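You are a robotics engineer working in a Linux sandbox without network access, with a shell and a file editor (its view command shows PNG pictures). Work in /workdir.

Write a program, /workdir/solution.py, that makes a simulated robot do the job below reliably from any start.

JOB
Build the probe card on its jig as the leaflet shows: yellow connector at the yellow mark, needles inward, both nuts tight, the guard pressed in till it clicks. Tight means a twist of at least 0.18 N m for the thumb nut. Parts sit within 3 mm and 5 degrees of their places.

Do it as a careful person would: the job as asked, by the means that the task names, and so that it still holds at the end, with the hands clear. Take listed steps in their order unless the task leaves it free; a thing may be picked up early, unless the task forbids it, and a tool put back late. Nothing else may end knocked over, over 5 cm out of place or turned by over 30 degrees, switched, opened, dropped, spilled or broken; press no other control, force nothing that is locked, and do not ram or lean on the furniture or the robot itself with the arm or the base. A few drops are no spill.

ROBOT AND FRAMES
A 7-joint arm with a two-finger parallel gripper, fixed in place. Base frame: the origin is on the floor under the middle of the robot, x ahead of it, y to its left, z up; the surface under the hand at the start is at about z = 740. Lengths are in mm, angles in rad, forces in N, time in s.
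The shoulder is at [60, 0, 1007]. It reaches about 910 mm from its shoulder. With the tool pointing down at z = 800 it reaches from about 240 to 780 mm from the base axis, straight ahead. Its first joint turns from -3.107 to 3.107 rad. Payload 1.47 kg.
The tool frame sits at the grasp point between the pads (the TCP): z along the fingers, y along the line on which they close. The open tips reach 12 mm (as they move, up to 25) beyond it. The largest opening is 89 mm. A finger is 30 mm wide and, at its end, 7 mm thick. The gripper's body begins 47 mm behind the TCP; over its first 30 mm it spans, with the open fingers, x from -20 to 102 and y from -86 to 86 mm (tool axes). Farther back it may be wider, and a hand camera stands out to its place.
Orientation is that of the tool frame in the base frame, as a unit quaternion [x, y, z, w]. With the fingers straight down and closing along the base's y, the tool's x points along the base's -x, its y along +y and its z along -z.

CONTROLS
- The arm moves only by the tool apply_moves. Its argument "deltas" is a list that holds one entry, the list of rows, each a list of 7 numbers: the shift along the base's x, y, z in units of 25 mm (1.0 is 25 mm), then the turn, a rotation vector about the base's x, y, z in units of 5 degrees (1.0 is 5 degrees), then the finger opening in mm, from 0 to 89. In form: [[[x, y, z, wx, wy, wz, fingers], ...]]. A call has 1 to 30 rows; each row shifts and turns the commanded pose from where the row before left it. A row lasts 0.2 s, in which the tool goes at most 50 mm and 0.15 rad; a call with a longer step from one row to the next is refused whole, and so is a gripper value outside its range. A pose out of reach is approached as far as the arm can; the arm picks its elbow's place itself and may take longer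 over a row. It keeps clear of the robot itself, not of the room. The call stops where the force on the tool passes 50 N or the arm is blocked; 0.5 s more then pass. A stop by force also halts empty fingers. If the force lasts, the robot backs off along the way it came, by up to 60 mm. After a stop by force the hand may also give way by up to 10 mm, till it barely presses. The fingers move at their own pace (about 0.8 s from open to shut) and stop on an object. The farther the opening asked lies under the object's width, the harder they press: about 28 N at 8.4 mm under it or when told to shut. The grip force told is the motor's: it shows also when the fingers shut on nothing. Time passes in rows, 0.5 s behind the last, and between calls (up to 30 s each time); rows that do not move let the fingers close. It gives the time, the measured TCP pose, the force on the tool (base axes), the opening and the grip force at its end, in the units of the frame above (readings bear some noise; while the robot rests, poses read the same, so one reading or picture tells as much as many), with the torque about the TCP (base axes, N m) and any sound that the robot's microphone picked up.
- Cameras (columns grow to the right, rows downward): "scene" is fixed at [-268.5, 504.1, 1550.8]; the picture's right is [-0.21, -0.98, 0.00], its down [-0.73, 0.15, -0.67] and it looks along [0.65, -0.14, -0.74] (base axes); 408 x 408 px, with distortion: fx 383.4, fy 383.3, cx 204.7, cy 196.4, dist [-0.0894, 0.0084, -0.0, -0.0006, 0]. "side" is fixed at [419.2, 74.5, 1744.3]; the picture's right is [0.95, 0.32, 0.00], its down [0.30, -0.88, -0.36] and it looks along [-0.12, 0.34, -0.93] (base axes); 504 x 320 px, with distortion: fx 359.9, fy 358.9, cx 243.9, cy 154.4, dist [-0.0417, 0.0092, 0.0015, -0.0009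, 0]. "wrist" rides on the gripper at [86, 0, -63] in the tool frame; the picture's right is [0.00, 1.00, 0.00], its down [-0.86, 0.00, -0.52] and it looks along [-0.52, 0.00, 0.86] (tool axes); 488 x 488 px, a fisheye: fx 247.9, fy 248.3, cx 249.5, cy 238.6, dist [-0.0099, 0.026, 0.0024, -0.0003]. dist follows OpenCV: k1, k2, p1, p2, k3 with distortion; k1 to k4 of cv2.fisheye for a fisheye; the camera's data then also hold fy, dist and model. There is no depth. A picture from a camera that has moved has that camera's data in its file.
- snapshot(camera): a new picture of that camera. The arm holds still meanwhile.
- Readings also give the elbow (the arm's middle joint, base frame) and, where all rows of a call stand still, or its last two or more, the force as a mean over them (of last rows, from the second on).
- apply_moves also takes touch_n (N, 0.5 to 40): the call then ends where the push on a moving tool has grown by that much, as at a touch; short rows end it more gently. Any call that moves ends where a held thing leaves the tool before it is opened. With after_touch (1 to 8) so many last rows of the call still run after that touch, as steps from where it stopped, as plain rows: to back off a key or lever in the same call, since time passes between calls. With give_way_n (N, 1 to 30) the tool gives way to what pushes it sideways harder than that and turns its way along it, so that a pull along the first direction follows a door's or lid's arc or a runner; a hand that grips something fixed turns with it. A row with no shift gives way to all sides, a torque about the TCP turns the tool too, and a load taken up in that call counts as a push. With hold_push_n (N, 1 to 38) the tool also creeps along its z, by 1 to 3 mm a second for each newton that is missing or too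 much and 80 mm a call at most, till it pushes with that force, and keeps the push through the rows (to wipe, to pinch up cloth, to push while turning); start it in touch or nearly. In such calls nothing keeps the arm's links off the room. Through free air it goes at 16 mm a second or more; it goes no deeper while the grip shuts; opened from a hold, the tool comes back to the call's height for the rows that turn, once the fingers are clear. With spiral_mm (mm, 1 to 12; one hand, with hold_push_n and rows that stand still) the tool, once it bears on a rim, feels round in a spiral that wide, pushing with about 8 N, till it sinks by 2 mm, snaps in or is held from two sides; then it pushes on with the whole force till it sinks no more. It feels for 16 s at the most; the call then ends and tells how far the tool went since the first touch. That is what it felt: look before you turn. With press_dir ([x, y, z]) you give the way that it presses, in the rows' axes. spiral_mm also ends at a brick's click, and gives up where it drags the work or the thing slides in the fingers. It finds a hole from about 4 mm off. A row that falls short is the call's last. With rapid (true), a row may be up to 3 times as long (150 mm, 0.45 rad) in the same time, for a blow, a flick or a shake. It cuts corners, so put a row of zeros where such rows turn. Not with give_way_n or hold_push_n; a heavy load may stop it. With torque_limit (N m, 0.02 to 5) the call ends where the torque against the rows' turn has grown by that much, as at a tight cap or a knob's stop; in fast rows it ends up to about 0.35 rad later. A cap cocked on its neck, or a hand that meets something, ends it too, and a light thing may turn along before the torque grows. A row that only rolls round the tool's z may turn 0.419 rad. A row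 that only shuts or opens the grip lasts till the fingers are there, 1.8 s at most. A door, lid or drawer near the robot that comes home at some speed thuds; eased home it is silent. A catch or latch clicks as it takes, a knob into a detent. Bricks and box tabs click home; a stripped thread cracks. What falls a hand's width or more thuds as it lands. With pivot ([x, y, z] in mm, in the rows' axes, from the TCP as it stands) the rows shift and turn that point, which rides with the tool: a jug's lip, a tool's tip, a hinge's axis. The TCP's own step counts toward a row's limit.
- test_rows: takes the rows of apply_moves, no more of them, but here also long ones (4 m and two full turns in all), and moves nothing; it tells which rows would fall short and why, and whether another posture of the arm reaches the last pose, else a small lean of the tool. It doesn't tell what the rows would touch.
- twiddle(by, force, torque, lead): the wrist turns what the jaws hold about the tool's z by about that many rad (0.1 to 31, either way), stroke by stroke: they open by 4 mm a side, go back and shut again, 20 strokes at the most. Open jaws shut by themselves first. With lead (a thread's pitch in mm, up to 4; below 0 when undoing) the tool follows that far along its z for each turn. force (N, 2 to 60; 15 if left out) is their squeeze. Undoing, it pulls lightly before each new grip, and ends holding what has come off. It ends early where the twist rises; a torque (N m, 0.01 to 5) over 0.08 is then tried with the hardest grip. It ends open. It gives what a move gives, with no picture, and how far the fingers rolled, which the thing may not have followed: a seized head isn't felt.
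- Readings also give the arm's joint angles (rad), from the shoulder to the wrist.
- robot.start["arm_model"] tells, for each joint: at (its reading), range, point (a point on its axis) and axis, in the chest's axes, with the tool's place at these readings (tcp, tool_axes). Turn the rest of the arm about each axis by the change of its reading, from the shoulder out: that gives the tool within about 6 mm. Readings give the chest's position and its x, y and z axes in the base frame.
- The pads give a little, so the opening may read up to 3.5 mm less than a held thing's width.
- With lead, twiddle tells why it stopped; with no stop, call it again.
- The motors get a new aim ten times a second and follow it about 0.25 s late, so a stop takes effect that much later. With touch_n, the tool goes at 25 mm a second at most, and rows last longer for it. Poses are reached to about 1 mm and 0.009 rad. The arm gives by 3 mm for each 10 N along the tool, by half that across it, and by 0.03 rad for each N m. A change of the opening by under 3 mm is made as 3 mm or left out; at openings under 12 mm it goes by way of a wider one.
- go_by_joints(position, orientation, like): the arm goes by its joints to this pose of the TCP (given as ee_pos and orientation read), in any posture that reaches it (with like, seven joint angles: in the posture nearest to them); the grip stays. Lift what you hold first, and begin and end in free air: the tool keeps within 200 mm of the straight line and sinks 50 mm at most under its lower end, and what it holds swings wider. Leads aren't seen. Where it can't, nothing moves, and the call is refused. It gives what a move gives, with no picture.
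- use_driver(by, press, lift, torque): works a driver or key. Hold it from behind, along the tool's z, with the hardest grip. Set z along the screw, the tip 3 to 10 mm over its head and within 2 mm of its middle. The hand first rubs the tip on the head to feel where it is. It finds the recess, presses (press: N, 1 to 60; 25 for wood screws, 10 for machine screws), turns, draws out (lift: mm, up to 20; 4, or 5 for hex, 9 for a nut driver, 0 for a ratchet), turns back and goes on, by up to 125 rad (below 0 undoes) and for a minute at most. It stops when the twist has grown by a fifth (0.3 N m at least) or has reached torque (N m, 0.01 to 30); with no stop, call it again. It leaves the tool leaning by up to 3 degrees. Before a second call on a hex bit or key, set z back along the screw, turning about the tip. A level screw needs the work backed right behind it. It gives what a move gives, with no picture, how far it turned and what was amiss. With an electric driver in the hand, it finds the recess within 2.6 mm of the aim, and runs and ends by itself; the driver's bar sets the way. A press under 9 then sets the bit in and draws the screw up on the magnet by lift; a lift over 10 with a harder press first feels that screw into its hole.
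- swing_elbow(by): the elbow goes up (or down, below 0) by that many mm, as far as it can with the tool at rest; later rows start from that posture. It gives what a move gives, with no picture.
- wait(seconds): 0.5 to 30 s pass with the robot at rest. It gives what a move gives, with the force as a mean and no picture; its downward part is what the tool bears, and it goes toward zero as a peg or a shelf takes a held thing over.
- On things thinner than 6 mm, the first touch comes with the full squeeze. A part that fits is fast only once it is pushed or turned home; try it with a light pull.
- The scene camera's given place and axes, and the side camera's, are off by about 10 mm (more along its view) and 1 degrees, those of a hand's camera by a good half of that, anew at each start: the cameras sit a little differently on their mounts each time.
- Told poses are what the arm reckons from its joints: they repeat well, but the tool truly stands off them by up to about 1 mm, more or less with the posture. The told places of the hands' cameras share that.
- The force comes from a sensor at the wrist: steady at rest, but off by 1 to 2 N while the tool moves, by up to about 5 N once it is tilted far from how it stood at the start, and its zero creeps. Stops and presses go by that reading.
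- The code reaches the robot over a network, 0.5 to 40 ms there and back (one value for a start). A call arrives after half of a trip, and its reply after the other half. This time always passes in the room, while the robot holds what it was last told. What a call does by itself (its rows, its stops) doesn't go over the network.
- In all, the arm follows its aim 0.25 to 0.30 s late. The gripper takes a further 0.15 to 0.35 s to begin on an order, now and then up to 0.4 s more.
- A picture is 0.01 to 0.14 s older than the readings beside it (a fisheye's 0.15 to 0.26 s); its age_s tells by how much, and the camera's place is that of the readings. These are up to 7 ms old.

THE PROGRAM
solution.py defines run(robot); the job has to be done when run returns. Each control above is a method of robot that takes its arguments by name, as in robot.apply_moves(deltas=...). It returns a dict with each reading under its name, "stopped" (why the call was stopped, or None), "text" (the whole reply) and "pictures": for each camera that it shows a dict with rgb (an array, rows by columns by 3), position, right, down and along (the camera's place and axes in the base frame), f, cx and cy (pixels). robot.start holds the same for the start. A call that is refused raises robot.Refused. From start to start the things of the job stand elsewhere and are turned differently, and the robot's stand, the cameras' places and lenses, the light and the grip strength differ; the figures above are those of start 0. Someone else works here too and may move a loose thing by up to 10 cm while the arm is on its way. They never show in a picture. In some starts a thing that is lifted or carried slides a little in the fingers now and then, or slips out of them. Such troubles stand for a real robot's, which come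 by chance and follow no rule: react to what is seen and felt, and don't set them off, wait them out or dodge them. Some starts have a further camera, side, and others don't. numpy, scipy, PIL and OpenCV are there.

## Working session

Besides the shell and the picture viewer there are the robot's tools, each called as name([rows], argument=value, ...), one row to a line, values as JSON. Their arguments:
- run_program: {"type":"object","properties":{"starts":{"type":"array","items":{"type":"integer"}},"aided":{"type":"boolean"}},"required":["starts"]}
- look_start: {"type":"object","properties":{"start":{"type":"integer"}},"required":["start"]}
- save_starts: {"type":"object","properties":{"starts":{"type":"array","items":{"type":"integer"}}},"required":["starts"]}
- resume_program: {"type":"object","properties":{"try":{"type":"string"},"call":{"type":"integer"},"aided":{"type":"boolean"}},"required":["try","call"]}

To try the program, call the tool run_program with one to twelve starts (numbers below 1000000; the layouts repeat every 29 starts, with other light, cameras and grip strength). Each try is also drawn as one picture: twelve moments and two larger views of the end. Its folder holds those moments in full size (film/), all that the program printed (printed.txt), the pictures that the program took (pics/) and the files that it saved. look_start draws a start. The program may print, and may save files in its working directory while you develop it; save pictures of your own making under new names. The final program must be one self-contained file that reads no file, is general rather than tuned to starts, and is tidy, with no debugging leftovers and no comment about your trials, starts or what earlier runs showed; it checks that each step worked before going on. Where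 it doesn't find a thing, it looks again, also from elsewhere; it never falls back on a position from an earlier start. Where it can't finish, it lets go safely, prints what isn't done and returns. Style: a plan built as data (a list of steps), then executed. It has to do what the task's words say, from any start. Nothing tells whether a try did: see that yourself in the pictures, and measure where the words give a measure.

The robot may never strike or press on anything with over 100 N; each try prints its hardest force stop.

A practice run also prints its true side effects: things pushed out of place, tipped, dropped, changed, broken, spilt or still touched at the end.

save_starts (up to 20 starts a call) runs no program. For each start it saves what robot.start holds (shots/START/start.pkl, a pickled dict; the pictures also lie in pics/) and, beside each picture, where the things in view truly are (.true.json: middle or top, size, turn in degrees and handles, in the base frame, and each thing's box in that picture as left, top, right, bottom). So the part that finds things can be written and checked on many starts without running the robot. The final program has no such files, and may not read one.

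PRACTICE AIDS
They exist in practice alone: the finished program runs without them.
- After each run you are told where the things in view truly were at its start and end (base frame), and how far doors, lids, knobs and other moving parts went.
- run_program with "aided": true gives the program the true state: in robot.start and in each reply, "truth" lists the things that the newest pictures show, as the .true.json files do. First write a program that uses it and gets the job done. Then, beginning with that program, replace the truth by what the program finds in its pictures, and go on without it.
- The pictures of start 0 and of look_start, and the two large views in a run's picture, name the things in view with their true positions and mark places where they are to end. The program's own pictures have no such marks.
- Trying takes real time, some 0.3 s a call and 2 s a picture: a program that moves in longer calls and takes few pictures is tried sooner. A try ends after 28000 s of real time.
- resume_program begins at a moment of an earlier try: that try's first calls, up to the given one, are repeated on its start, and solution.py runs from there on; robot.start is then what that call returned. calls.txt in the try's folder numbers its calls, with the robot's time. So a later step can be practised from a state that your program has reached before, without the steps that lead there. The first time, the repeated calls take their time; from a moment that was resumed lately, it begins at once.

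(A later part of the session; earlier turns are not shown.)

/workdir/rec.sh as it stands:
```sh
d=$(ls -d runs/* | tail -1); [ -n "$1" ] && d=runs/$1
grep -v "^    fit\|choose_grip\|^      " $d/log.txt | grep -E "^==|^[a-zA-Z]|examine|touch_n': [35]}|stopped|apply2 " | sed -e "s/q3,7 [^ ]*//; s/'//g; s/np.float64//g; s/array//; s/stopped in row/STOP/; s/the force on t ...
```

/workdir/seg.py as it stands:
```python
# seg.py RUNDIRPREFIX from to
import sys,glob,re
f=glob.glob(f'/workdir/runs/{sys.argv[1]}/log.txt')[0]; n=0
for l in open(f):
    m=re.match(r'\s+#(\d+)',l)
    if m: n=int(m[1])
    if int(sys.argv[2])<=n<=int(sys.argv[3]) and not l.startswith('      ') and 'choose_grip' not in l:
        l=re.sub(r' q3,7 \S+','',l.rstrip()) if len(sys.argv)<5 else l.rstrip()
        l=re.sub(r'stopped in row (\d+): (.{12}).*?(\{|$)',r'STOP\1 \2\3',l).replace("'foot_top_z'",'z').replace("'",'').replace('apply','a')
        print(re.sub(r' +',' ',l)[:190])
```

run_program(starts=[16,17,18,19,20,21,22,23,24,25,27,28], aided=true)

```text
start 16: the program ran to its end; ended at 196 s after 108 calls; force stops 0; side effects: none; picture: runs/023_start16/film.png
truly, at the start (base frame, mm): probe board middle [379.0, 704.0, 751.0], turned 141.0 degrees; red probe middle [284.0, 437.0, 749.0], turned 34.0 degrees; white probe middle [539.0, 280.0, 749.0], turned 139.0 degrees; red probe middle [292.0, 589.0, 749.0], turned 53.0 degrees; white probe middle [511.0, 212.0, 749.0], turned 90.0 degrees; red probe middle [237.0, 537.0, 749.0], turned -37.0 degrees; white probe middle [711.0, 280.0, 749.0], turned -177.0 degrees; red probe middle [173.0, 583.0, 749.0], turned -70.0 degrees; white probe middle [635.0, 203.0, 749.0], turned 178.0 degrees; clamp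 ring middle [658.0, 371.0, 744.0], turned 38.0 degrees; thumb nut middle [347.0, 526.0, 747.0], turned -7.0 degrees; thumb nut middle [426.0, 256.0, 747.0], turned 40.0 degrees; needle guard middle [416.0, 370.0, 753.0], turned -49.0 degrees; squeegee middle [117.0, 725.0, 756.0], turned -45.0 degrees
truly, at the end (base frame, mm): probe board middle [379.0, 704.0, 751.0], turned 141.0 degrees; red probe middle [284.0, 437.0, 749.0], turned 34.0 degrees; white probe middle [539.0, 280.0, 749.0], turned 139.0 degrees; red probe middle [292.0, 589.0, 749.0], turned 53.0 degrees; white probe middle [511.0, 212.0, 749.0], turned 90.0 degrees; red probe middle [237.0, 537.0, 749.0], turned -37.0 degrees; white probe middle [711.0, 280.0, 749.0], turned -177.0 degrees; red probe middle [173.0, 583.0, 749.0], turned -70.0 degrees; white probe middle [635.0, 203.0, 749.0], turned 178.0 degrees; clamp ring middle [658.0, 371.0, 744.0], turned 38.0 degrees; thumb nut middle [347.0, 526.0, 747.0], turned -7.0 degrees; thumb nut middle [426.0, 256.0, 747.0], turned 40.0 degrees; needle guard middle [416.0, 370.0, 753.0], turned -49.0 degrees; probe card leaflet middle [777.0, 633.0, 873.0], turned -52.0 degrees
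29 board onto the studs: the board cannot be reached
42 board onto the studs: the board cannot be reached
55 board onto the studs: the board cannot be reached
68 board onto the studs: the board cannot be reached
81 board onto the studs: the board cannot be reached
94 board onto the studs: the board cannot be reached
107 board onto the studs: the board cannot be reached
107 Stopped: given up after 7 attempts. Not done: board onto the studs, red probe 1, red probe
108 END calls 108 pics 49 real 233s

start 17: the program ran to its end; ended at 423 s after 207 calls; force stops 0; side effects: none; picture: runs/023_start17/film.png
truly, at the start (base frame, mm): probe board middle [289.0, 725.0, 751.0], turned -129.0 degrees; red probe middle [226.0, 446.0, 749.0], turned 82.0 degrees; white probe middle [354.0, 305.0, 749.0], turned 134.0 degrees; red probe middle [253.0, 497.0, 749.0], turned -54.0 degrees; white probe middle [449.0, 283.0, 749.0], turned 57.0 degrees; red probe middle [134.0, 633.0, 749.0], turned -73.0 degrees; white probe middle [509.0, 250.0, 749.0], turned 39.0 degrees; red probe middle [82.0, 611.0, 749.0], turned -56.0 degrees; white probe middle [566.0, 220.0, 749.0], turned 27.0 degrees; clamp ring middle [652.0, 345.0, 744.0], turned -84.0 degrees; thumb nut middle [175.0, 562.0, 747.0], turned 17.0 degrees; thumb nut middle [436.0, 334.0, 747.0], turned 78.0 degrees; needle guard middle [342.0, 404.0, 753.0], turned -50.0 degrees; paste pot middle [155.0, 764.0, 758.0], turned -45.0 degrees
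truly, at the end (base frame, mm): probe board middle [443.0, 499.0, 765.0], turned -45.0 degrees; red probe middle [450.0, 524.0, 766.0], turned 68.0 degrees; white probe middle [220.0, 458.0, 766.0], turned -19.0 degrees; red probe middle [467.0, 482.0, 766.0], turned -22.0 degrees; white probe middle [468.0, 507.0, 766.0], turned 23.0 degrees; red probe middle [409.0, 506.0, 766.0], turned 157.0 degrees; white probe middle [426.0, 524.0, 766.0], turned 113.0 degrees; red probe middle [425.0, 465.0, 766.0], turned -112.0 degrees; white probe middle [565.0, 223.0, 749.0], turned 11.0 degrees; clamp ring middle [652.0, 345.0, 744.0], turned -84.0 degrees; thumb nut middle [175.0, 562.0, 747.0], turned 17.0 degrees; thumb nut middle [436.0, 334.0, 747.0], turned 78.0 degrees; needle guard middle [342.0, 404.0, 753.0], turned -50.0 degrees; probe card leaflet middle [687.0, 659.0, 873.0], turned -47.0 degrees
128 white probe 3: the part has slipped out of the fingers
183 white probe 3: the arm was stopped on its way (it fell short)
189 white probe 3: the arm was stopped on its way (it fell short)
192 white probe 3: the arm was stopped on its way (it fell short)
195 white probe 3: the arm was stopped on its way (it fell short)
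203 white probe 3: the arm was stopped on its way (it fell short)
206 white probe 3: the arm was stopped on its way (it fell short)
206 Stopped: given up after 7 attempts. Not done: white probe 3, white probe 4, clamp ring ont
207 END calls 207 pics 55 real 509s

start 18: the program ran to its end; ended at 718 s after 208 calls; force stops 0; side effects: none; picture: runs/023_start18/film.png
truly, at the start (base frame, mm): probe board middle [315.0, 570.0, 751.0], turned 71.0 degrees; red probe middle [282.0, 340.0, 749.0], turned 15.0 degrees; white probe middle [448.0, 246.0, 749.0], turned -155.0 degrees; red probe middle [209.0, 334.0, 749.0], turned 155.0 degrees; white probe middle [525.0, 148.0, 749.0], turned -166.0 degrees; red probe middle [257.0, 406.0, 749.0], turned -175.0 degrees; white probe middle [553.0, 91.0, 749.0], turned 28.0 degrees; red probe middle [186.0, 457.0, 749.0], turned -17.0 degrees; white probe middle [599.0, 184.0, 749.0], turned 120.0 degrees; clamp ring middle [662.0, 283.0, 744.0], turned -33.0 degrees; thumb nut middle [310.0, 253.0, 747.0], turned 39.0 degrees; thumb nut middle [462.0, 188.0, 747.0], turned 104.0 degrees; needle guard middle [373.0, 305.0, 753.0], turned 95.0 degrees
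truly, at the end (base frame, mm): probe board middle [479.0, 393.0, 765.0], turned -45.0 degrees; red probe middle [486.0, 417.0, 766.0], turned 67.0 degrees; white probe middle [445.0, 376.0, 766.0], turned -158.0 degrees; red probe middle [462.0, 359.0, 766.0], turned -112.0 degrees; white probe middle [462.0, 417.0, 766.0], turned 113.0 degrees; red probe middle [503.0, 376.0, 766.0], turned -23.0 degrees; white probe middle [486.0, 358.0, 766.0], turned -67.0 degrees; red probe middle [445.0, 400.0, 766.0], turned 157.0 degrees; white probe middle [503.0, 400.0, 766.0], turned 23.0 degrees; clamp ring middle [474.0, 389.0, 780.0], turned -45.0 degrees; thumb nut middle [530.0, 332.0, 790.0], turned -28.0 degrees; thumb nut middle [417.0, 446.0, 790.0], turned 116.0 degrees; needle guard middle [474.0, 389.0, 790.0], turned 108.0 degrees; probe card leaflet middle [620.0, 642.0, 873.0], turned -42.0 degrees; paste pot middle [191.0, 658.0, 758.0], turned -45.0 degrees
208 END calls 208 pics 50 real 942s

start 19: the program ran to its end; ended at 735 s after 215 calls; force stops 0; side effects: none; picture: runs/023_start19/film.png
truly, at the start (base frame, mm): probe board middle [421.0, 505.0, 751.0], turned -46.0 degrees; red probe middle [395.0, 336.0, 749.0], turned -151.0 degrees; white probe middle [540.0, 144.0, 749.0], turned 43.0 degrees; red probe middle [300.0, 442.0, 749.0], turned 63.0 degrees; white probe middle [607.0, 109.0, 749.0], turned -119.0 degrees; red probe middle [259.0, 393.0, 749.0], turned -45.0 degrees; white probe middle [628.0, 70.0, 749.0], turned 62.0 degrees; red probe middle [271.0, 483.0, 749.0], turned -121.0 degrees; white probe middle [668.0, 22.0, 749.0], turned 77.0 degrees; clamp ring middle [733.0, 199.0,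 744.0], turned 77.0 degrees; thumb nut middle [391.0, 268.0, 747.0], turned 53.0 degrees; thumb nut middle [540.0, 212.0, 747.0], turned 80.0 degrees; needle guard middle [474.0, 248.0, 753.0], turned -45.0 degrees
truly, at the end (base frame, mm): probe board middle [585.0, 358.0, 765.0], turned -45.0 degrees; red probe middle [609.0, 341.0, 766.0], turned -23.0 degrees; white probe middle [609.0, 365.0, 766.0], turned 22.0 degrees; red probe middle [568.0, 324.0, 766.0], turned -112.0 degrees; white probe middle [568.0, 382.0, 766.0], turned 113.0 degrees; red probe middle [592.0, 382.0, 766.0], turned 68.0 degrees; white probe middle [551.0, 341.0, 766.0], turned -158.0 degrees; red probe middle [551.0, 365.0, 766.0], turned 158.0 degrees; white probe middle [592.0, 323.0, 766.0], turned -68.0 degrees; clamp ring middle [580.0, 353.0, 780.0], turned 135.0 degrees; thumb nut middle [636.0, 297.0, 790.0], turned 3.0 degrees; thumb nut middle [523.0, 410.0, 790.0], turned 118.0 degrees; needle guard middle [580.0, 353.0, 790.0], turned -31.0 degrees; probe card leaflet middle [827.0, 471.0, 873.0], turned -33.0 degrees; paste pot middle [297.0, 622.0, 758.0], turned -45.0 degrees
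215 END calls 215 pics 50 real 1003s

start 20: the program ran to its end; ended at 953 s after 239 calls; force stops 0; side effects: none; picture: runs/023_start20/film.png
truly, at the start (base frame, mm): probe board middle [344.0, 565.0, 751.0], turned 23.0 degrees; red probe middle [256.0, 311.0, 749.0], turned -65.0 degrees; white probe middle [464.0, 160.0, 749.0], turned -110.0 degrees; red probe middle [219.0, 416.0, 749.0], turned 62.0 degrees; white probe middle [522.0, 196.0, 749.0], turned -52.0 degrees; red probe middle [184.0, 375.0, 749.0], turned 145.0 degrees; white probe middle [541.0, 95.0, 749.0], turned 139.0 degrees; red probe middle [152.0, 486.0, 749.0], turned 60.0 degrees; white probe middle [592.0, 116.0, 749.0], turned -61.0 degrees; clamp ring middle [656.0, 243.0, 744.0], turned 33.0 degrees; thumb nut middle [336.0, 366.0, 747.0], turned 120.0 degrees; thumb nut middle [441.0, 262.0, 747.0], turned 53.0 degrees; needle guard middle [346.0, 257.0, 753.0], turned -52.0 degrees
truly, at the end (base frame, mm): probe board middle [479.0, 393.0, 765.0], turned -45.0 degrees; red probe middle [503.0, 377.0, 766.0], turned -22.0 degrees; white probe middle [486.0, 359.0, 766.0], turned -68.0 degrees; red probe middle [444.0, 401.0, 766.0], turned 158.0 degrees; white probe middle [461.0, 417.0, 766.0], turned 112.0 degrees; red probe middle [486.0, 417.0, 766.0], turned 67.0 degrees; white probe middle [445.0, 376.0, 766.0], turned -158.0 degrees; red probe middle [462.0, 359.0, 766.0], turned -113.0 degrees; white probe middle [503.0, 400.0, 766.0], turned 23.0 degrees; clamp ring middle [474.0, 389.0, 780.0], turned 135.0 degrees; thumb nut middle [417.0, 446.0, 791.0], turned 108.0 degrees; thumb nut middle [530.0, 332.0, 791.0], turned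 41.0 degrees; needle guard middle [474.0, 389.0, 790.0], turned -39.0 degrees; probe card leaflet middle [674.0, 591.0, 873.0], turned -39.0 degrees; paste pot middle [191.0, 658.0, 758.0], turned -45.0 degrees
57 red probe 2: the fingers closed to 0 mm on the red probe
239 END calls 239 pics 61 real 1434s

start 21: the program ran to its end; ended at 784 s after 218 calls; force stops 0; side effects: none; picture: runs/023_start21/film.png
truly, at the start (base frame, mm): probe board middle [183.0, 618.0, 751.0], turned 48.0 degrees; red probe middle [185.0, 382.0, 749.0], turned 152.0 degrees; white probe middle [409.0, 204.0, 749.0], turned -22.0 degrees; red probe middle [203.0, 439.0, 749.0], turned -6.0 degrees; white probe middle [350.0, 243.0, 749.0], turned -28.0 degrees; red probe middle [96.0, 445.0, 749.0], turned 1.0 degrees; white probe middle [505.0, 150.0, 749.0], turned 11.0 degrees; red probe middle [47.0, 514.0, 749.0], turned 13.0 degrees; white probe middle [441.0, 86.0, 749.0], turned -129.0 degrees; clamp ring middle [629.0, 318.0, 744.0], turned -134.0 degrees; thumb nut middle [242.0, 392.0, 747.0], turned -21.0 degrees; thumb nut middle [314.0, 299.0, 747.0], turned -127.0 degrees; needle guard middle [223.0, 273.0, 753.0], turned 135.0 degrees
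truly, at the end (base frame, mm): probe board middle [373.0, 429.0, 765.0], turned -45.0 degrees; red probe middle [397.0, 412.0, 766.0], turned -22.0 degrees; white probe middle [397.0, 436.0, 766.0], turned 23.0 degrees; red probe middle [339.0, 436.0, 766.0], turned 157.0 degrees; white probe middle [356.0, 453.0, 766.0], turned 113.0 degrees; red probe middle [380.0, 454.0, 766.0], turned 68.0 degrees; white probe middle [380.0, 395.0, 766.0], turned -67.0 degrees; red probe middle [356.0, 395.0, 766.0], turned -112.0 degrees; white probe middle [339.0, 412.0, 766.0], turned -157.0 degrees; clamp ring middle [368.0, 423.0, 780.0], turned -45.0 degrees; thumb nut middle [311.0, 481.0, 790.0], turned -71.0 degrees; thumb nut middle [424.0, 368.0, 790.0], turned -174.0 degrees; needle guard middle [368.0, 423.0, 790.0], turned 117.0 degrees; probe card leaflet middle [515.0, 678.0, 873.0], turned -60.0 degrees; paste pot middle [85.0, 693.0, 758.0], turned -45.0 degrees
218 END calls 218 pics 52 real 1053s

start 22: the program ran to its end; ended at 921 s after 309 calls; force stops 0; side effects: none; picture: runs/023_start22/film.png
truly, at the start (base frame, mm): probe board middle [419.0, 615.0, 751.0], turned 136.0 degrees; red probe middle [411.0, 417.0, 749.0], turned 43.0 degrees; white probe middle [667.0, 214.0, 749.0], turned 50.0 degrees; red probe middle [328.0, 452.0, 749.0], turned -49.0 degrees; white probe middle [718.0, 166.0, 749.0], turned 96.0 degrees; red probe middle [288.0, 559.0, 749.0], turned -86.0 degrees; white probe middle [581.0, 266.0, 749.0], turned 130.0 degrees; red probe middle [262.0, 481.0, 749.0], turned 25.0 degrees; white probe middle [659.0, 127.0, 749.0], turned 92.0 degrees; clamp ring middle [791.0, 330.0, 744.0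], turned -60.0 degrees; thumb nut middle [452.0, 391.0, 747.0], turned -118.0 degrees; thumb nut middle [514.0, 196.0, 747.0], turned -93.0 degrees; needle guard middle [479.0, 293.0, 753.0], turned -48.0 degrees; squeegee middle [187.0, 654.0, 756.0], turned -45.0 degrees; paste pot middle [297.0, 693.0, 758.0], turned -45.0 degrees; blank substrate middle [237.0, 753.0, 745.0], turned -45.0 degrees
truly, at the end (base frame, mm): probe board middle [584.0, 430.0, 765.0], turned -45.0 degrees; red probe middle [609.0, 413.0, 766.0], turned -22.0 degrees; white probe middle [567.0, 455.0, 766.0], turned 113.0 degrees; red probe middle [592.0, 454.0, 766.0], turned 68.0 degrees; white probe middle [551.0, 413.0, 766.0], turned -157.0 degrees; red probe middle [550.0, 437.0, 766.0], turned 158.0 degrees; white probe middle [608.0, 437.0, 766.0], turned 23.0 degrees; red probe middle [567.0, 396.0, 766.0], turned -112.0 degrees; white probe middle [592.0, 396.0, 766.0], turned -67.0 degrees; clamp ring middle [580.0, 425.0, 780.0], turned -45.0 degrees; thumb nut middle [523.0, 481.0, 790.0], turned -138.0 degrees; thumb nut middle [636.0, 368.0, 790.0], turned -113.0 degrees; needle guard middle [580.0, 425.0, 790.0], turned -35.0 degrees; probe card leaflet middle [801.0, 625.0, 873.0], turned -40.0 degrees; paste pot middle [297.0, 693.0, 758.0], turned -45.0 degrees
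33 board onto the studs: the board does not show in the fingers
185 clamp ring onto the studs: the clamp ring does not show in the fingers
208 clamp ring onto the studs: the clamp ring does not show in the fingers
232 clamp ring onto the studs: the clamp ring does not show in the fingers
309 END calls 309 pics 82 real 1281s

start 23: the program ran to its end; ended at 776 s after 215 calls; force stops 0; side effects: none; picture: runs/023_start23/film.png
truly, at the start (base frame, mm): probe board middle [329.0, 723.0, 751.0], turned -80.0 degrees; red probe middle [299.0, 503.0, 749.0], turned -55.0 degrees; white probe middle [466.0, 310.0, 749.0], turned 45.0 degrees; red probe middle [253.0, 554.0, 749.0], turned -51.0 degrees; white probe middle [471.0, 252.0, 749.0], turned -125.0 degrees; red probe middle [183.0, 623.0, 749.0], turned 13.0 degrees; white probe middle [498.0, 224.0, 749.0], turned 60.0 degrees; red probe middle [115.0, 608.0, 749.0], turned 161.0 degrees; white probe middle [558.0, 198.0, 749.0], turned -46.0 degrees; clamp ring middle [605.0, 354.0, 744.0], turned 165.0 degrees; thumb nut middle [279.0, 451.0, 747.0], turned 98.0 degrees; thumb nut middle [425.0, 327.0, 747.0], turned -88.0 degrees; needle guard middle [379.0, 406.0, 753.0], turned -55.0 degrees
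truly, at the end (base frame, mm): probe board middle [478.0, 536.0, 765.0], turned -45.0 degrees; red probe middle [502.0, 519.0, 766.0], turned -23.0 degrees; white probe middle [485.0, 501.0, 766.0], turned -67.0 degrees; red probe middle [485.0, 560.0, 766.0], turned 68.0 degrees; white probe middle [444.0, 518.0, 766.0], turned -158.0 degrees; red probe middle [443.0, 543.0, 766.0], turned 157.0 degrees; white probe middle [502.0, 543.0, 766.0], turned 22.0 degrees; red probe middle [460.0, 501.0, 766.0], turned -112.0 degrees; white probe middle [461.0, 559.0, 766.0], turned 112.0 degrees; clamp ring middle [473.0, 531.0, 780.0], turned -45.0 degrees; thumb nut middle [530.0, 474.0, 791.0], turned 57.0 degrees; thumb nut middle [417.0, 587.0, 790.0], turned -124.0 degrees; needle guard middle [473.0, 531.0, 790.0], turned -42.0 degrees; probe card leaflet middle [613.0, 802.0, 873.0], turned -49.0 degrees; paste pot middle [191.0, 799.0, 758.0], turned -45.0 degrees
215 END calls 215 pics 52 real 1080s

start 24: the program ran to its end; ended at 710 s after 208 calls; force stops 0; side effects: none; picture: runs/023_start24/film.png
truly, at the start (base frame, mm): probe board middle [368.0, 661.0, 751.0], turned 141.0 degrees; red probe middle [345.0, 380.0, 749.0], turned 127.0 degrees; white probe middle [498.0, 342.0, 749.0], turned -24.0 degrees; red probe middle [353.0, 478.0, 749.0], turned 34.0 degrees; white probe middle [484.0, 282.0, 749.0], turned -82.0 degrees; red probe middle [231.0, 608.0, 749.0], turned -7.0 degrees; white probe middle [595.0, 220.0, 749.0], turned 52.0 degrees; red probe middle [219.0, 541.0, 749.0], turned -33.0 degrees; white probe middle [505.0, 237.0, 749.0], turned -136.0 degrees; clamp ring middle [656.0, 397.0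, 744.0], turned -129.0 degrees; thumb nut middle [312.0, 503.0, 747.0], turned -90.0 degrees; thumb nut middle [437.0, 316.0, 747.0], turned 29.0 degrees; needle guard middle [408.0, 413.0, 753.0], turned -43.0 degrees
truly, at the end (base frame, mm): probe board middle [514.0, 500.0, 765.0], turned -45.0 degrees; red probe middle [480.0, 507.0, 766.0], turned 158.0 degrees; white probe middle [539.0, 506.0, 766.0], turned 23.0 degrees; red probe middle [539.0, 483.0, 766.0], turned -22.0 degrees; white probe middle [497.0, 524.0, 766.0], turned 113.0 degrees; red probe middle [497.0, 465.0, 766.0], turned -112.0 degrees; white probe middle [521.0, 465.0, 766.0], turned -67.0 degrees; red probe middle [522.0, 524.0, 766.0], turned 68.0 degrees; white probe middle [480.0, 482.0, 766.0], turned -157.0 degrees; clamp ring middle [509.0, 494.0, 780.0], turned 135.0 degrees; thumb nut middle [566.0, 439.0, 790.0], turned -137.0 degrees; thumb nut middle [452.0, 552.0, 790.0], turned 11.0 degrees; needle guard middle [509.0, 494.0, 790.0], turned -59.0 degrees; probe card leaflet middle [695.0, 677.0, 873.0], turned -42.0 degrees; paste pot middle [226.0, 764.0, 758.0], turned -45.0 degrees
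208 END calls 208 pics 50 real 926s

start 25: the program ran to its end; ended at 737 s after 219 calls; force stops 0; side effects: none; picture: runs/023_start25/film.png
truly, at the start (base frame, mm): probe board middle [291.0, 657.0, 751.0], turned 45.0 degrees; red probe middle [229.0, 439.0, 749.0], turned 121.0 degrees; white probe middle [322.0, 247.0, 749.0], turned 76.0 degrees; red probe middle [147.0, 490.0, 749.0], turned -139.0 degrees; white probe middle [392.0, 276.0, 749.0], turned 69.0 degrees; red probe middle [173.0, 559.0, 749.0], turned 40.0 degrees; white probe middle [494.0, 269.0, 749.0], turned -63.0 degrees; red probe middle [124.0, 588.0, 749.0], turned -26.0 degrees; white probe middle [541.0, 201.0, 749.0], turned -42.0 degrees; clamp ring middle [607.0, 342.0, 744.0], turned 44.0 degrees; thumb nut middle [237.0, 510.0, 747.0], turned 19.0 degrees; thumb nut middle [352.0, 310.0, 747.0], turned 124.0 degrees; needle guard middle [268.0, 343.0, 753.0], turned -34.0 degrees
truly, at the end (base frame, mm): probe board middle [408.0, 464.0, 765.0], turned -45.0 degrees; red probe middle [432.0, 447.0, 766.0], turned -22.0 degrees; white probe middle [415.0, 429.0, 766.0], turned -68.0 degrees; red probe middle [374.0, 471.0, 766.0], turned 156.0 degrees; white probe middle [432.0, 472.0, 766.0], turned 23.0 degrees; red probe middle [415.0, 488.0, 766.0], turned 68.0 degrees; white probe middle [391.0, 488.0, 766.0], turned 113.0 degrees; red probe middle [391.0, 430.0, 766.0], turned -112.0 degrees; white probe middle [374.0, 447.0, 766.0], turned -157.0 degrees; clamp ring middle [404.0, 460.0, 780.0], turned -45.0 degrees; thumb nut middle [346.0, 516.0, 790.0], turned -27.0 degrees; thumb nut middle [460.0, 403.0, 790.0], turned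 98.0 degrees; needle guard middle [404.0, 460.0, 790.0], turned -52.0 degrees; probe card leaflet middle [624.0, 646.0, 873.0], turned -39.0 degrees; paste pot middle [120.0, 728.0, 758.0], turned -45.0 degrees
219 END calls 219 pics 54 real 962s

start 27: the program ran to its end; ended at 725 s after 220 calls; force stops 0; side effects: none; picture: runs/023_start27/film.png
truly, at the start (base frame, mm): probe board middle [381.0, 738.0, 751.0], turned -148.0 degrees; red probe middle [325.0, 444.0, 749.0], turned -69.0 degrees; white probe middle [494.0, 244.0, 749.0], turned -96.0 degrees; red probe middle [193.0, 491.0, 749.0], turned -119.0 degrees; white probe middle [372.0, 238.0, 749.0], turned -51.0 degrees; red probe middle [230.0, 440.0, 749.0], turned -6.0 degrees; white probe middle [555.0, 210.0, 749.0], turned 34.0 degrees; red probe middle [201.0, 616.0, 749.0], turned -162.0 degrees; white probe middle [509.0, 149.0, 749.0], turned 125.0 degrees; clamp ring middle [638.0, 343.0, 744.0], turned -49.0 degrees; thumb nut middle [308.0, 384.0, 747.0], turned -17.0 degrees; thumb nut middle [424.0, 262.0, 747.0], turned 135.0 degrees; needle guard middle [378.0, 331.0, 753.0], turned -127.0 degrees; squeegee middle [81.0, 689.0, 756.0], turned -45.0 degrees; paste pot middle [191.0, 728.0, 758.0], turned -45.0 degrees
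truly, at the end (base frame, mm): probe board middle [478.0, 465.0, 765.0], turned -45.0 degrees; red probe middle [503.0, 448.0, 766.0], turned -23.0 degrees; white probe middle [444.0, 448.0, 766.0], turned -158.0 degrees; red probe middle [444.0, 472.0, 766.0], turned 157.0 degrees; white probe middle [485.0, 431.0, 766.0], turned -68.0 degrees; red probe middle [485.0, 489.0, 766.0], turned 68.0 degrees; white probe middle [502.0, 472.0, 766.0], turned 22.0 degrees; red probe middle [461.0, 430.0, 766.0], turned -112.0 degrees; white probe middle [461.0, 489.0, 766.0], turned 112.0 degrees; clamp ring middle [473.0, 460.0, 780.0], turned -45.0 degrees; thumb nut middle [417.0, 516.0, 790.0], turned -66.0 degrees; thumb nut middle [530.0, 403.0, 790.0], turned 115.0 degrees; needle guard middle [473.0, 460.0, 790.0], turned -114.0 degrees; probe card leaflet middle [729.0, 614.0, 873.0], turned -54.0 degrees; paste pot middle [191.0, 728.0, 758.0], turned -45.0 degrees
truly, parts that move: right swing clamp turns from 0 (shut) to 90 (open) degrees: 0 at the start, 0 to 0 on the way, 0 at the end
220 END calls 220 pics 54 real 997s

start 28: the program ran to its end; ended at 708 s after 213 calls; force stops 0; side effects: none; picture: runs/023_start28/film.png
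truly, at the start (base frame, mm): probe board middle [536.0, 529.0, 751.0], turned 0.0 degrees; red probe middle [397.0, 363.0, 749.0], turned 70.0 degrees; white probe middle [441.0, 88.0, 749.0], turned 110.0 degrees; red probe middle [377.0, 477.0, 749.0], turned -173.0 degrees; white probe middle [355.0, 182.0, 749.0], turned 17.0 degrees; red probe middle [373.0, 423.0, 749.0], turned 2.0 degrees; white probe middle [312.0, 126.0, 749.0], turned -17.0 degrees; red probe middle [349.0, 569.0, 749.0], turned -81.0 degrees; white probe middle [308.0, 28.0, 749.0], turned 62.0 degrees; clamp ring middle [581.0, 64.0, 744.0], turned 2.0 degrees; thumb nut middle [403.0, 294.0, 747.0], turned -141.0 degrees; thumb nut middle [486.0, 152.0, 747.0], turned -54.0 degrees; needle guard middle [324.0, 268.0, 753.0], turned -6.0 degrees
truly, at the end (base frame, mm): probe board middle [517.0, 289.0, 765.0], turned -90.0 degrees; red probe middle [539.0, 302.0, 766.0], turned 22.0 degrees; white probe middle [522.0, 318.0, 766.0], turned 67.0 degrees; red probe middle [522.0, 260.0, 766.0], turned -67.0 degrees; white probe middle [539.0, 277.0, 766.0], turned -22.0 degrees; red probe middle [498.0, 319.0, 766.0], turned 112.0 degrees; white probe middle [480.0, 301.0, 766.0], turned 158.0 degrees; red probe middle [480.0, 277.0, 766.0], turned -157.0 degrees; white probe middle [497.0, 260.0, 766.0], turned -112.0 degrees; clamp ring middle [509.0, 290.0, 780.0], turned 90.0 degrees; thumb nut middle [510.0, 370.0, 790.0], turned 179.0 degrees; thumb nut middle [510.0, 210.0, 790.0], turned -89.0 degrees; needle guard middle [509.0, 290.0, 790.0], turned -8.0 degrees; probe card leaflet middle [797.0, 375.0, 873.0], turned -89.0 degrees; paste pot middle [500.0, 680.0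, 758.0], turned -90.0 degrees
213 END calls 213 pics 52 real 999s
```

```bash
cd /workdir && python3 seg.py 023_start17 126 207 q | grep -v "^ fit\|^ search" | cut -c1-170 | sed -e 's/np.float64//g' | head -90; python3 seg.py 023_start22 28 34 q; python3 seg.py 023_start22 183 186
```

```text
 #126 a5 {touch_n: 5} p[347.1, 313.6, 772.6] w20.8 F[0.1, -0.4, 0.2] q3,7 0.072,1.66,e1281
 #127 a2 p[347.1, 313.5, 772.6] w10.0 F[0.1, -0.4, 0.3] q3,7 0.072,1.66,e1281
 #128 a22 p[376.8, 407.0, 813.1] w0.0 F[0.1, -0.8, 0.1] q3,7 0.182,1.1,e1261 STOP11 the held thi
white probe 3: the part has slipped out of the fingers
 #129 a2 p[377.0, 407.2, 813.2] w10.8 F[0.2, -0.6, 0.1] q3,7 0.182,1.1,e1261
 #130 a5 p[377.0, 407.2, 834.6] w10.8 F[0.2, -0.5, 0.1] q3,7 0.188,1.091,e1267
 #131 a11 p[537.7, 296.7, 919.8] w20.0 F[0.0, -0.4, 0.1] q3,7 -0.054,1.731,e1264
 #133 a10 p[390.0, 445.3, 919.1] w20.0 F[0.2, -0.5, 0.3] q3,7 0.119,1.773,e1268
 #135 a11 p[241.0, 594.0, 919.6] w20.0 F[0.3, -0.5, 0.1] q3,7 0.25,1.829,e1227
 #137 a19 p[241.0, 593.5, 919.6] w20.0 F[0.1, -0.4, 0.1] q3,7 0.593,-0.141,e1218
 #139 a10 p[389.0, 445.4, 920.3] w20.0 F[0.0, -0.4, 0.1] q3,7 0.517,-0.213,e1266
 #141 a11 p[537.9, 296.5, 920.2] w20.0 F[0.2, -0.3, 0.2] q3,7 0.349,-0.26,e1263
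 take_stock 0.0s
 strays white probe near [376.77 406.52 789.91] 1.1s [389.26 349.35 750.09] [232.77 360.52 744. ] [326.77 266.52 744. ]
 #143 a18 p[389.8, 348.8, 834.3] w20.0 F[0.2, -0.4, 0.2] q3,7 0.187,1.963,e1281
 #145 a17 p[389.5, 349.2, 834.2] w20.0 F[0.3, -0.4, 0.1] q3,7 0.412,0.11,e1280
 #147 a17 p[389.2, 349.4, 833.7] w20.0 F[0.1, -0.4, 0.0] q3,7 0.674,-1.731,e1277
 strays white probe near [389.26 349.35 750.09] 0.0s [388.63 349.03 749.97]
 examine 19.1s (white probe, (0.86), array([391.26, 357.86, 745.72, 164.47, 0.25, -91.27]), tilt, 91, elev, (0.3), "TRUE [0.87 0.56 0.37] {yaw: 164.0,
 #149 a25 p[398.6, 344.9, 834.6] w28.8 F[0.7, -0.6, 0.0] q3,7 0.278,0.789,e1254
 #150 a2 p[399.0, 345.5, 792.0] w28.8 F[0.5, -0.7, 0.0] q3,7 0.271,0.768,e1239
 #151 a5 {touch_n: 5} p[398.5, 345.2, 771.0] w28.8 F[0.7, -0.6, 0.1] q3,7 0.267,0.759,e1232
 #152 a2 p[398.5, 345.3, 771.1] w18.0 F[0.7, -0.6, 0.2] q3,7 0.267,0.759,e1232
 #153 a30 p[211.5, 433.0, 774.3] w18.0 F[1.3, -2.3, -1.1] q3,7 0.796,-0.859,e1078
 #154 a1 p[211.5, 433.0, 774.4] w18.0 F[1.4, -2.4, -1.0] q3,7 0.796,-0.859,e1078
 #155 a27 {touch_n: 3} p[212.5, 433.6, 766.6] w18.0 F[1.3, -2.4, -1.2] q3,7 1.101,-1.67,e907 STOP5 the force on
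 #156 a2 p[212.3, 433.5, 766.6] w28.8 F[1.3, -2.2, -1.1] q3,7 1.101,-1.67,e907
 #157 a22 p[219.5, 457.2, 834.9] w20.0 F[0.4, -0.1, -0.1] q3,7 1.379,-0.442,e1109
 #159 a17 p[219.6, 457.2, 834.8] w20.0 F[0.4, 0.0, -0.1] q3,7 1.354,-2.374,e1113
 #161 a17 p[218.5, 456.2, 834.9] w20.0 F[0.4, 0.0, 0.0] q3,7 1.656,-3.063,e1045 {out of reach, approached as far as the arm can: row 7 (row 7: joint 6, 7 at its end (1 is
 strays white probe near [220.16 458.01 756.23] 0.0s [220.86 456.96 768.2 ]
 examine 19.5s (white probe, (0.4), array([ 214.08, 465.64, 763.27, -100.28, 86.52, -81.68]), tilt, 89, elev, (8.0), "TRUE [ 9.17 -5.51 -0.93] {yaw: -
 #163 a30 p[231.8, 358.8, 835.1] w20.0 F[0.2, -0.1, -0.1] q3,7 1.023,0.175,e1228
 #165 a19 p[231.6, 359.2, 834.4] w20.0 F[0.3, -0.2, 0.0] q3,7 1.429,-1.644,e1161
 #167 a18 p[231.2, 359.1, 834.7] w20.0 F[0.4, -0.3, -0.1] q3,7 1.714,-3.068,e1041 {out of reach, approached as far as the arm can: row 12 (row 12: joint 6, 7 at its end (
 strays white probe near [232.77 360.52 744. ] 0.0s
 examine 23.5s (white probe, (0.37), array([228.51, 372.79, 744.14, -44.92, 0.79, 108.13]), tilt, 108, elev, (-6.4), "TRUE [-54.99 3. -67.15] {yaw: -1
 #169 a30 p[327.2, 266.0, 834.4] w20.0 F[0.4, -0.2, -0.1] q3,7 1.108,0.042,e1235
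 #170 a2 p[327.0, 266.0, 834.3] w20.0 F[0.4, -0.2, 0.1] q3,7 1.108,0.042,e1235
 #172 a19 p[327.2, 266.1, 834.7] w20.0 F[0.4, -0.3, 0.1] q3,7 1.484,-1.714,e1164
 #174 a18 p[326.4, 265.9, 834.1] w20.0 F[0.3, -0.5, 0.1] q3,7 1.721,-3.065,e1044 {out of reach, approached as far as the arm can: row 12 (row 12: joint 6, 7 at its end (1
 strays white probe near [326.77 266.52 744. ] 0.0s
 examine 23.0s (white probe, (0.32), array([322.35, 255.73, 736.27, 134.93, 0.07, 63.14]), tilt, 63, elev, (-8.2), "TRUE [ 87.11 -73.02 201.15] {yaw: 
 #176 a20 p[576.0, 223.9, 824.4] w20.0 F[0.5, -0.2, 0.2] q3,7 1.236,-2.22,e1061
 #178 a2 p[575.7, 225.3, 794.7] w20.0 F[0.6, -0.2, 0.5] q3,7 1.234,-2.358,e1049
 #179 a5 {touch_n: 5} p[576.6, 224.8, 771.2] w20.0 F[0.4, -0.2, 0.2] q3,7 1.232,-2.48,e1037
 #180 a2 p[576.8, 224.7, 772.5] w10.0 F[0.4, -0.1, 0.5] q3,7 1.232,-2.48,e1038
 #181 a30 p[524.6, 297.4, 804.2] w10.0 F[0.4, -0.1, 0.0] q3,7 1.655,-3.063,e1022 {out of reach, approached as far as the arm can: row 13 (row 13: joint 6, 7 at its end (1
 #182 a11 p[522.9, 298.1, 804.5] w10.0 F[0.5, 0.0, 0.0] q3,7 1.653,-3.061,e1022 {out of reach, approached as far as the arm can: row 1 (row 1: joint 6, 7 at its end (1 is
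 #183 a24 p[520.5, 299.1, 804.2] w10.0 F[0.4, -0.2, 0.0] q3,7 1.651,-3.054,e1022 {out of reach, approached as far as the arm can: row 1 (row 1: joint 6, 7 at its end (1 i
white probe 3: the arm was stopped on its way (it fell short)
 #184 a18 p[576.4, 225.3, 782.5] w10.0 F[0.1, -0.1, 0.1] q3,7 1.344,-2.464,e1035
 #185 a27 {touch_n: 3} p[576.2, 225.1, 774.0] w10.0 F[0.3, -0.2, 0.9] q3,7 1.337,-2.463,e1032 STOP5 the force on
 #186 a2 p[576.2, 225.1, 774.0] w20.8 F[0.5, -0.3, 0.3] q3,7 1.337,-2.463,e1032
 #187 a7 p[576.5, 225.5, 835.0] w20.8 F[0.3, -0.1, 0.1] q3,7 1.37,-2.51,e1055
 #188 a7 p[549.7, 273.2, 892.2] w20.8 F[0.2, 0.1, 0.3] q3,7 1.183,-2.587,e1070 {out of reach, approached as far as the arm can: row 3 (row 3: joint 6 at its end (1 is at 
 #189 a5 p[545.5, 278.3, 898.5] w20.8 F[0.2, -0.2, 0.1] q3,7 1.134,-2.592,e1073 {out of reach, approached as far as the arm can: row 1 (row 1: joint 6 at its end (1 is at
white probe 3: the arm was stopped on its way (it fell short)
 #190 a4 p[545.5, 278.4, 898.4] w20.8 F[0.2, -0.2, 0.1] q3,7 1.134,-2.59,e1073
 #191 a9 p[540.8, 285.0, 907.7] w20.8 F[0.3, -0.2, 0.1] q3,7 1.038,-2.314,e1074 {out of reach, approached as far as the arm can: row 3 (row 3: joint 6 at its end (1 is at
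 #192 a6 p[539.0, 288.1, 912.7] w20.8 F[0.3, -0.1, 0.1] q3,7 1.054,-2.131,e1087 {out of reach, approached as far as the arm can: row 2 (row 2: joint 6 at its end (1 is at
white probe 3: the arm was stopped on its way (it fell short)
 #193 a4 p[538.9, 288.2, 912.4] w20.8 F[0.3, 0.0, 0.1] q3,7 1.054,-2.133,e1086
 #194 a11 p[536.9, 291.2, 914.9] w20.8 F[0.2, 0.0, -0.1] q3,7 1.007,-1.808,e1078 {out of reach, approached as far as the arm can: row 4 (row 4: joint 6 at its end (1 is a
 #195 a8 p[535.8, 292.4, 916.5] w20.8 F[0.1, -0.1, 0.1] q3,7 1.011,-1.529,e1086 {out of reach, approached as far as the arm can: row 3 (row 3: joint 6 at its end (1 is at
white probe 3: the arm was stopped on its way (it fell short)
 #196 a4 p[535.8, 292.4, 916.5] w20.8 F[0.1, -0.1, 0.0] q3,7 1.011,-1.531,e1086
 #197 a11 p[535.9, 291.6, 917.6] w20.8 F[0.4, -0.3, 0.1] q3,7 1.025,-1.932,e1081 {out of reach, approached as far as the arm can: row 4 (row 4: joint 6 at its end (1 is a
 #198 a8 p[535.6, 293.2, 918.9] w20.8 F[0.3, -0.1, 0.0] q3,7 1.051,-2.224,e1087 {out of reach, approached as far as the arm can: row 3 (row 3: joint 6 at its end (1 is at
 #200 a11 p[389.3, 444.6, 919.9] w20.8 F[0.3, -0.4, -0.1] q3,7 1.051,-2.508,e1095
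 #202 a11 p[376.1, 457.9, 920.7] w20.8 F[0.5, -0.4, 0.2] q3,7 1.03,-2.539,e1091 {out of reach, approached as far as the arm can: row 1 (row 1: joint 6 at its end (1 is at
 #203 a10 p[369.9, 463.7, 921.9] w20.8 F[0.3, -0.4, -0.2] q3,7 1.037,-2.541,e1091 {out of reach, approached as far as the arm can: row 1 (row 1: joint 6 at its end (1 is 
white probe 3: the arm was stopped on its way (it fell short)
 #204 a4 p[369.8, 463.8, 921.8] w20.8 F[0.3, -0.5, -0.1] q3,7 1.037,-2.541,e1091
 #205 a12 p[518.1, 314.9, 921.4] w20.8 F[0.2, -0.3, 0.0] q3,7 0.874,-1.988,e1080 {out of reach, approached as far as the arm can: row 9 (row 9: joint 6 at its end (1 is a
 #206 a4 p[523.1, 308.8, 921.3] w20.8 F[0.7, -0.2, 0.2] q3,7 0.881,-1.951,e1085 {out of reach, approached as far as the arm can: row 1 (row 1: joint 6 at its end (1 is at
white probe 3: the arm was stopped on its way (it fell short)
Stopped: given up after 7 attempts. Not done: white probe 3, white probe 4, clamp ring onto the studs, thumb nut 1, thumb nut 2, guard into the ring.
 #207 a4 p[521.3, 307.0, 940.3] w20.8 F[0.4, -0.4, 0.0] q3,7 0.897,-1.941,e1094
END calls 207 pics 55 real 509s
 #28 a5 {touch_n: 5} p[480.6, 565.9, 770.0] w25.2 F[-0.1, 0.2, 0.2] q3,7 0.754,-2.496,e1068
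 #29 a2 p[480.6, 565.9, 770.1] w14.3 F[0.1, 0.3, 0.3] q3,7 0.754,-2.496,e1068
 #30 a30 p[444.9, 402.9, 844.5] w14.0 F[0.1, 0.3, -1.7] q3,7 0.771,-1.175,e1235
 #31 a30 p[523.3, 480.2, 829.0] w14.0 F[-0.2, 0.2, -1.8] q3,7 0.372,0.429,e1160
 #32 a1 p[523.3, 480.3, 829.2] w14.0 F[0.0, 0.2, -1.7] q3,7 0.372,0.429,e1160
 fit pic33 board sup 0.10 at [580.27 425.58 799.99 -42.67 -1.8 1.34] d [-0.34 0.84 0.71 1.92 -1.84 1.23] TRUE [ 0.31 7.42 -3.83] {yaw: -38.0, tilt: 3, z: [790.0, 824.0]}
 fit pic33 board sup 0.10 at [579.79 426.21 796.51 -43.26 -0.73 0.88] d [-1.12 0.96 1.22 1.33 -0.77 0.76] TRUE [ 0.85 7.29 -0.23] {yaw: -38.0, tilt: 3, z: [790.0, 824.0]}
 fit pic33 board sup 0.19 at [581.55 427.24 793.43 -41.76 3.42 -3.49] d [-0.6 2.93 2.14 2.83 3.38 -3.61] TRUE [-0.34 4.31 3.79] {yaw: -38.0, tilt: 3, z: [790.0, 824.0]}
board onto the studs: the board does not show in the fingers
 #34 a30 p[446.3, 402.7, 843.8] w14.0 F[-0.1, 0.4, -1.7] q3,7 0.799,-1.353,e1232
 #183 a2 p[748.0, 330.8, 771.3] w19.2 F[-1.1, -0.5, 1.9]
 #184 a25 p[537.9, 414.9, 830.7] w19.2 F[0.0, -0.4, -1.5]
 fit pic185 clamp ring sup 0.11 at [577.85 422.97 803.08 133.11 0.33 3.38] d [-1.17 1.96 4.15 -1.5 0.73 3.34] TRUE [-5.88 3.97 -3.75] {yaw: -57.0, tilt: 0, z: [798.0, 809.0]}
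 fit pic185 clamp ring sup 0.07 at [579.18 424.13 795.52 135.34 1.78 -0.09] d [-1.3 0.2 0.59 0.74 2.18 -0.11] TRUE [-5.85 5.9 3.91] {yaw: -57.0, tilt: 0, z: [798.0, 809.0]}
 fit pic185 clamp ring sup 0.08 at [579.24 425.05 792.33 135.18 1.28 -0.12] d [-0.69 -0.49 1.4 0.58 1.68 -0.15] TRUE [-6.47 6.56 7.14] {yaw: -57.0, tilt: 0, z: [798.0, 809.0]}
clamp ring onto the studs: the clamp ring does not show in the fingers
 #186 a24 p[747.9, 330.7, 780.8] w19.2 F[-0.1, -0.4, -1.6]
```

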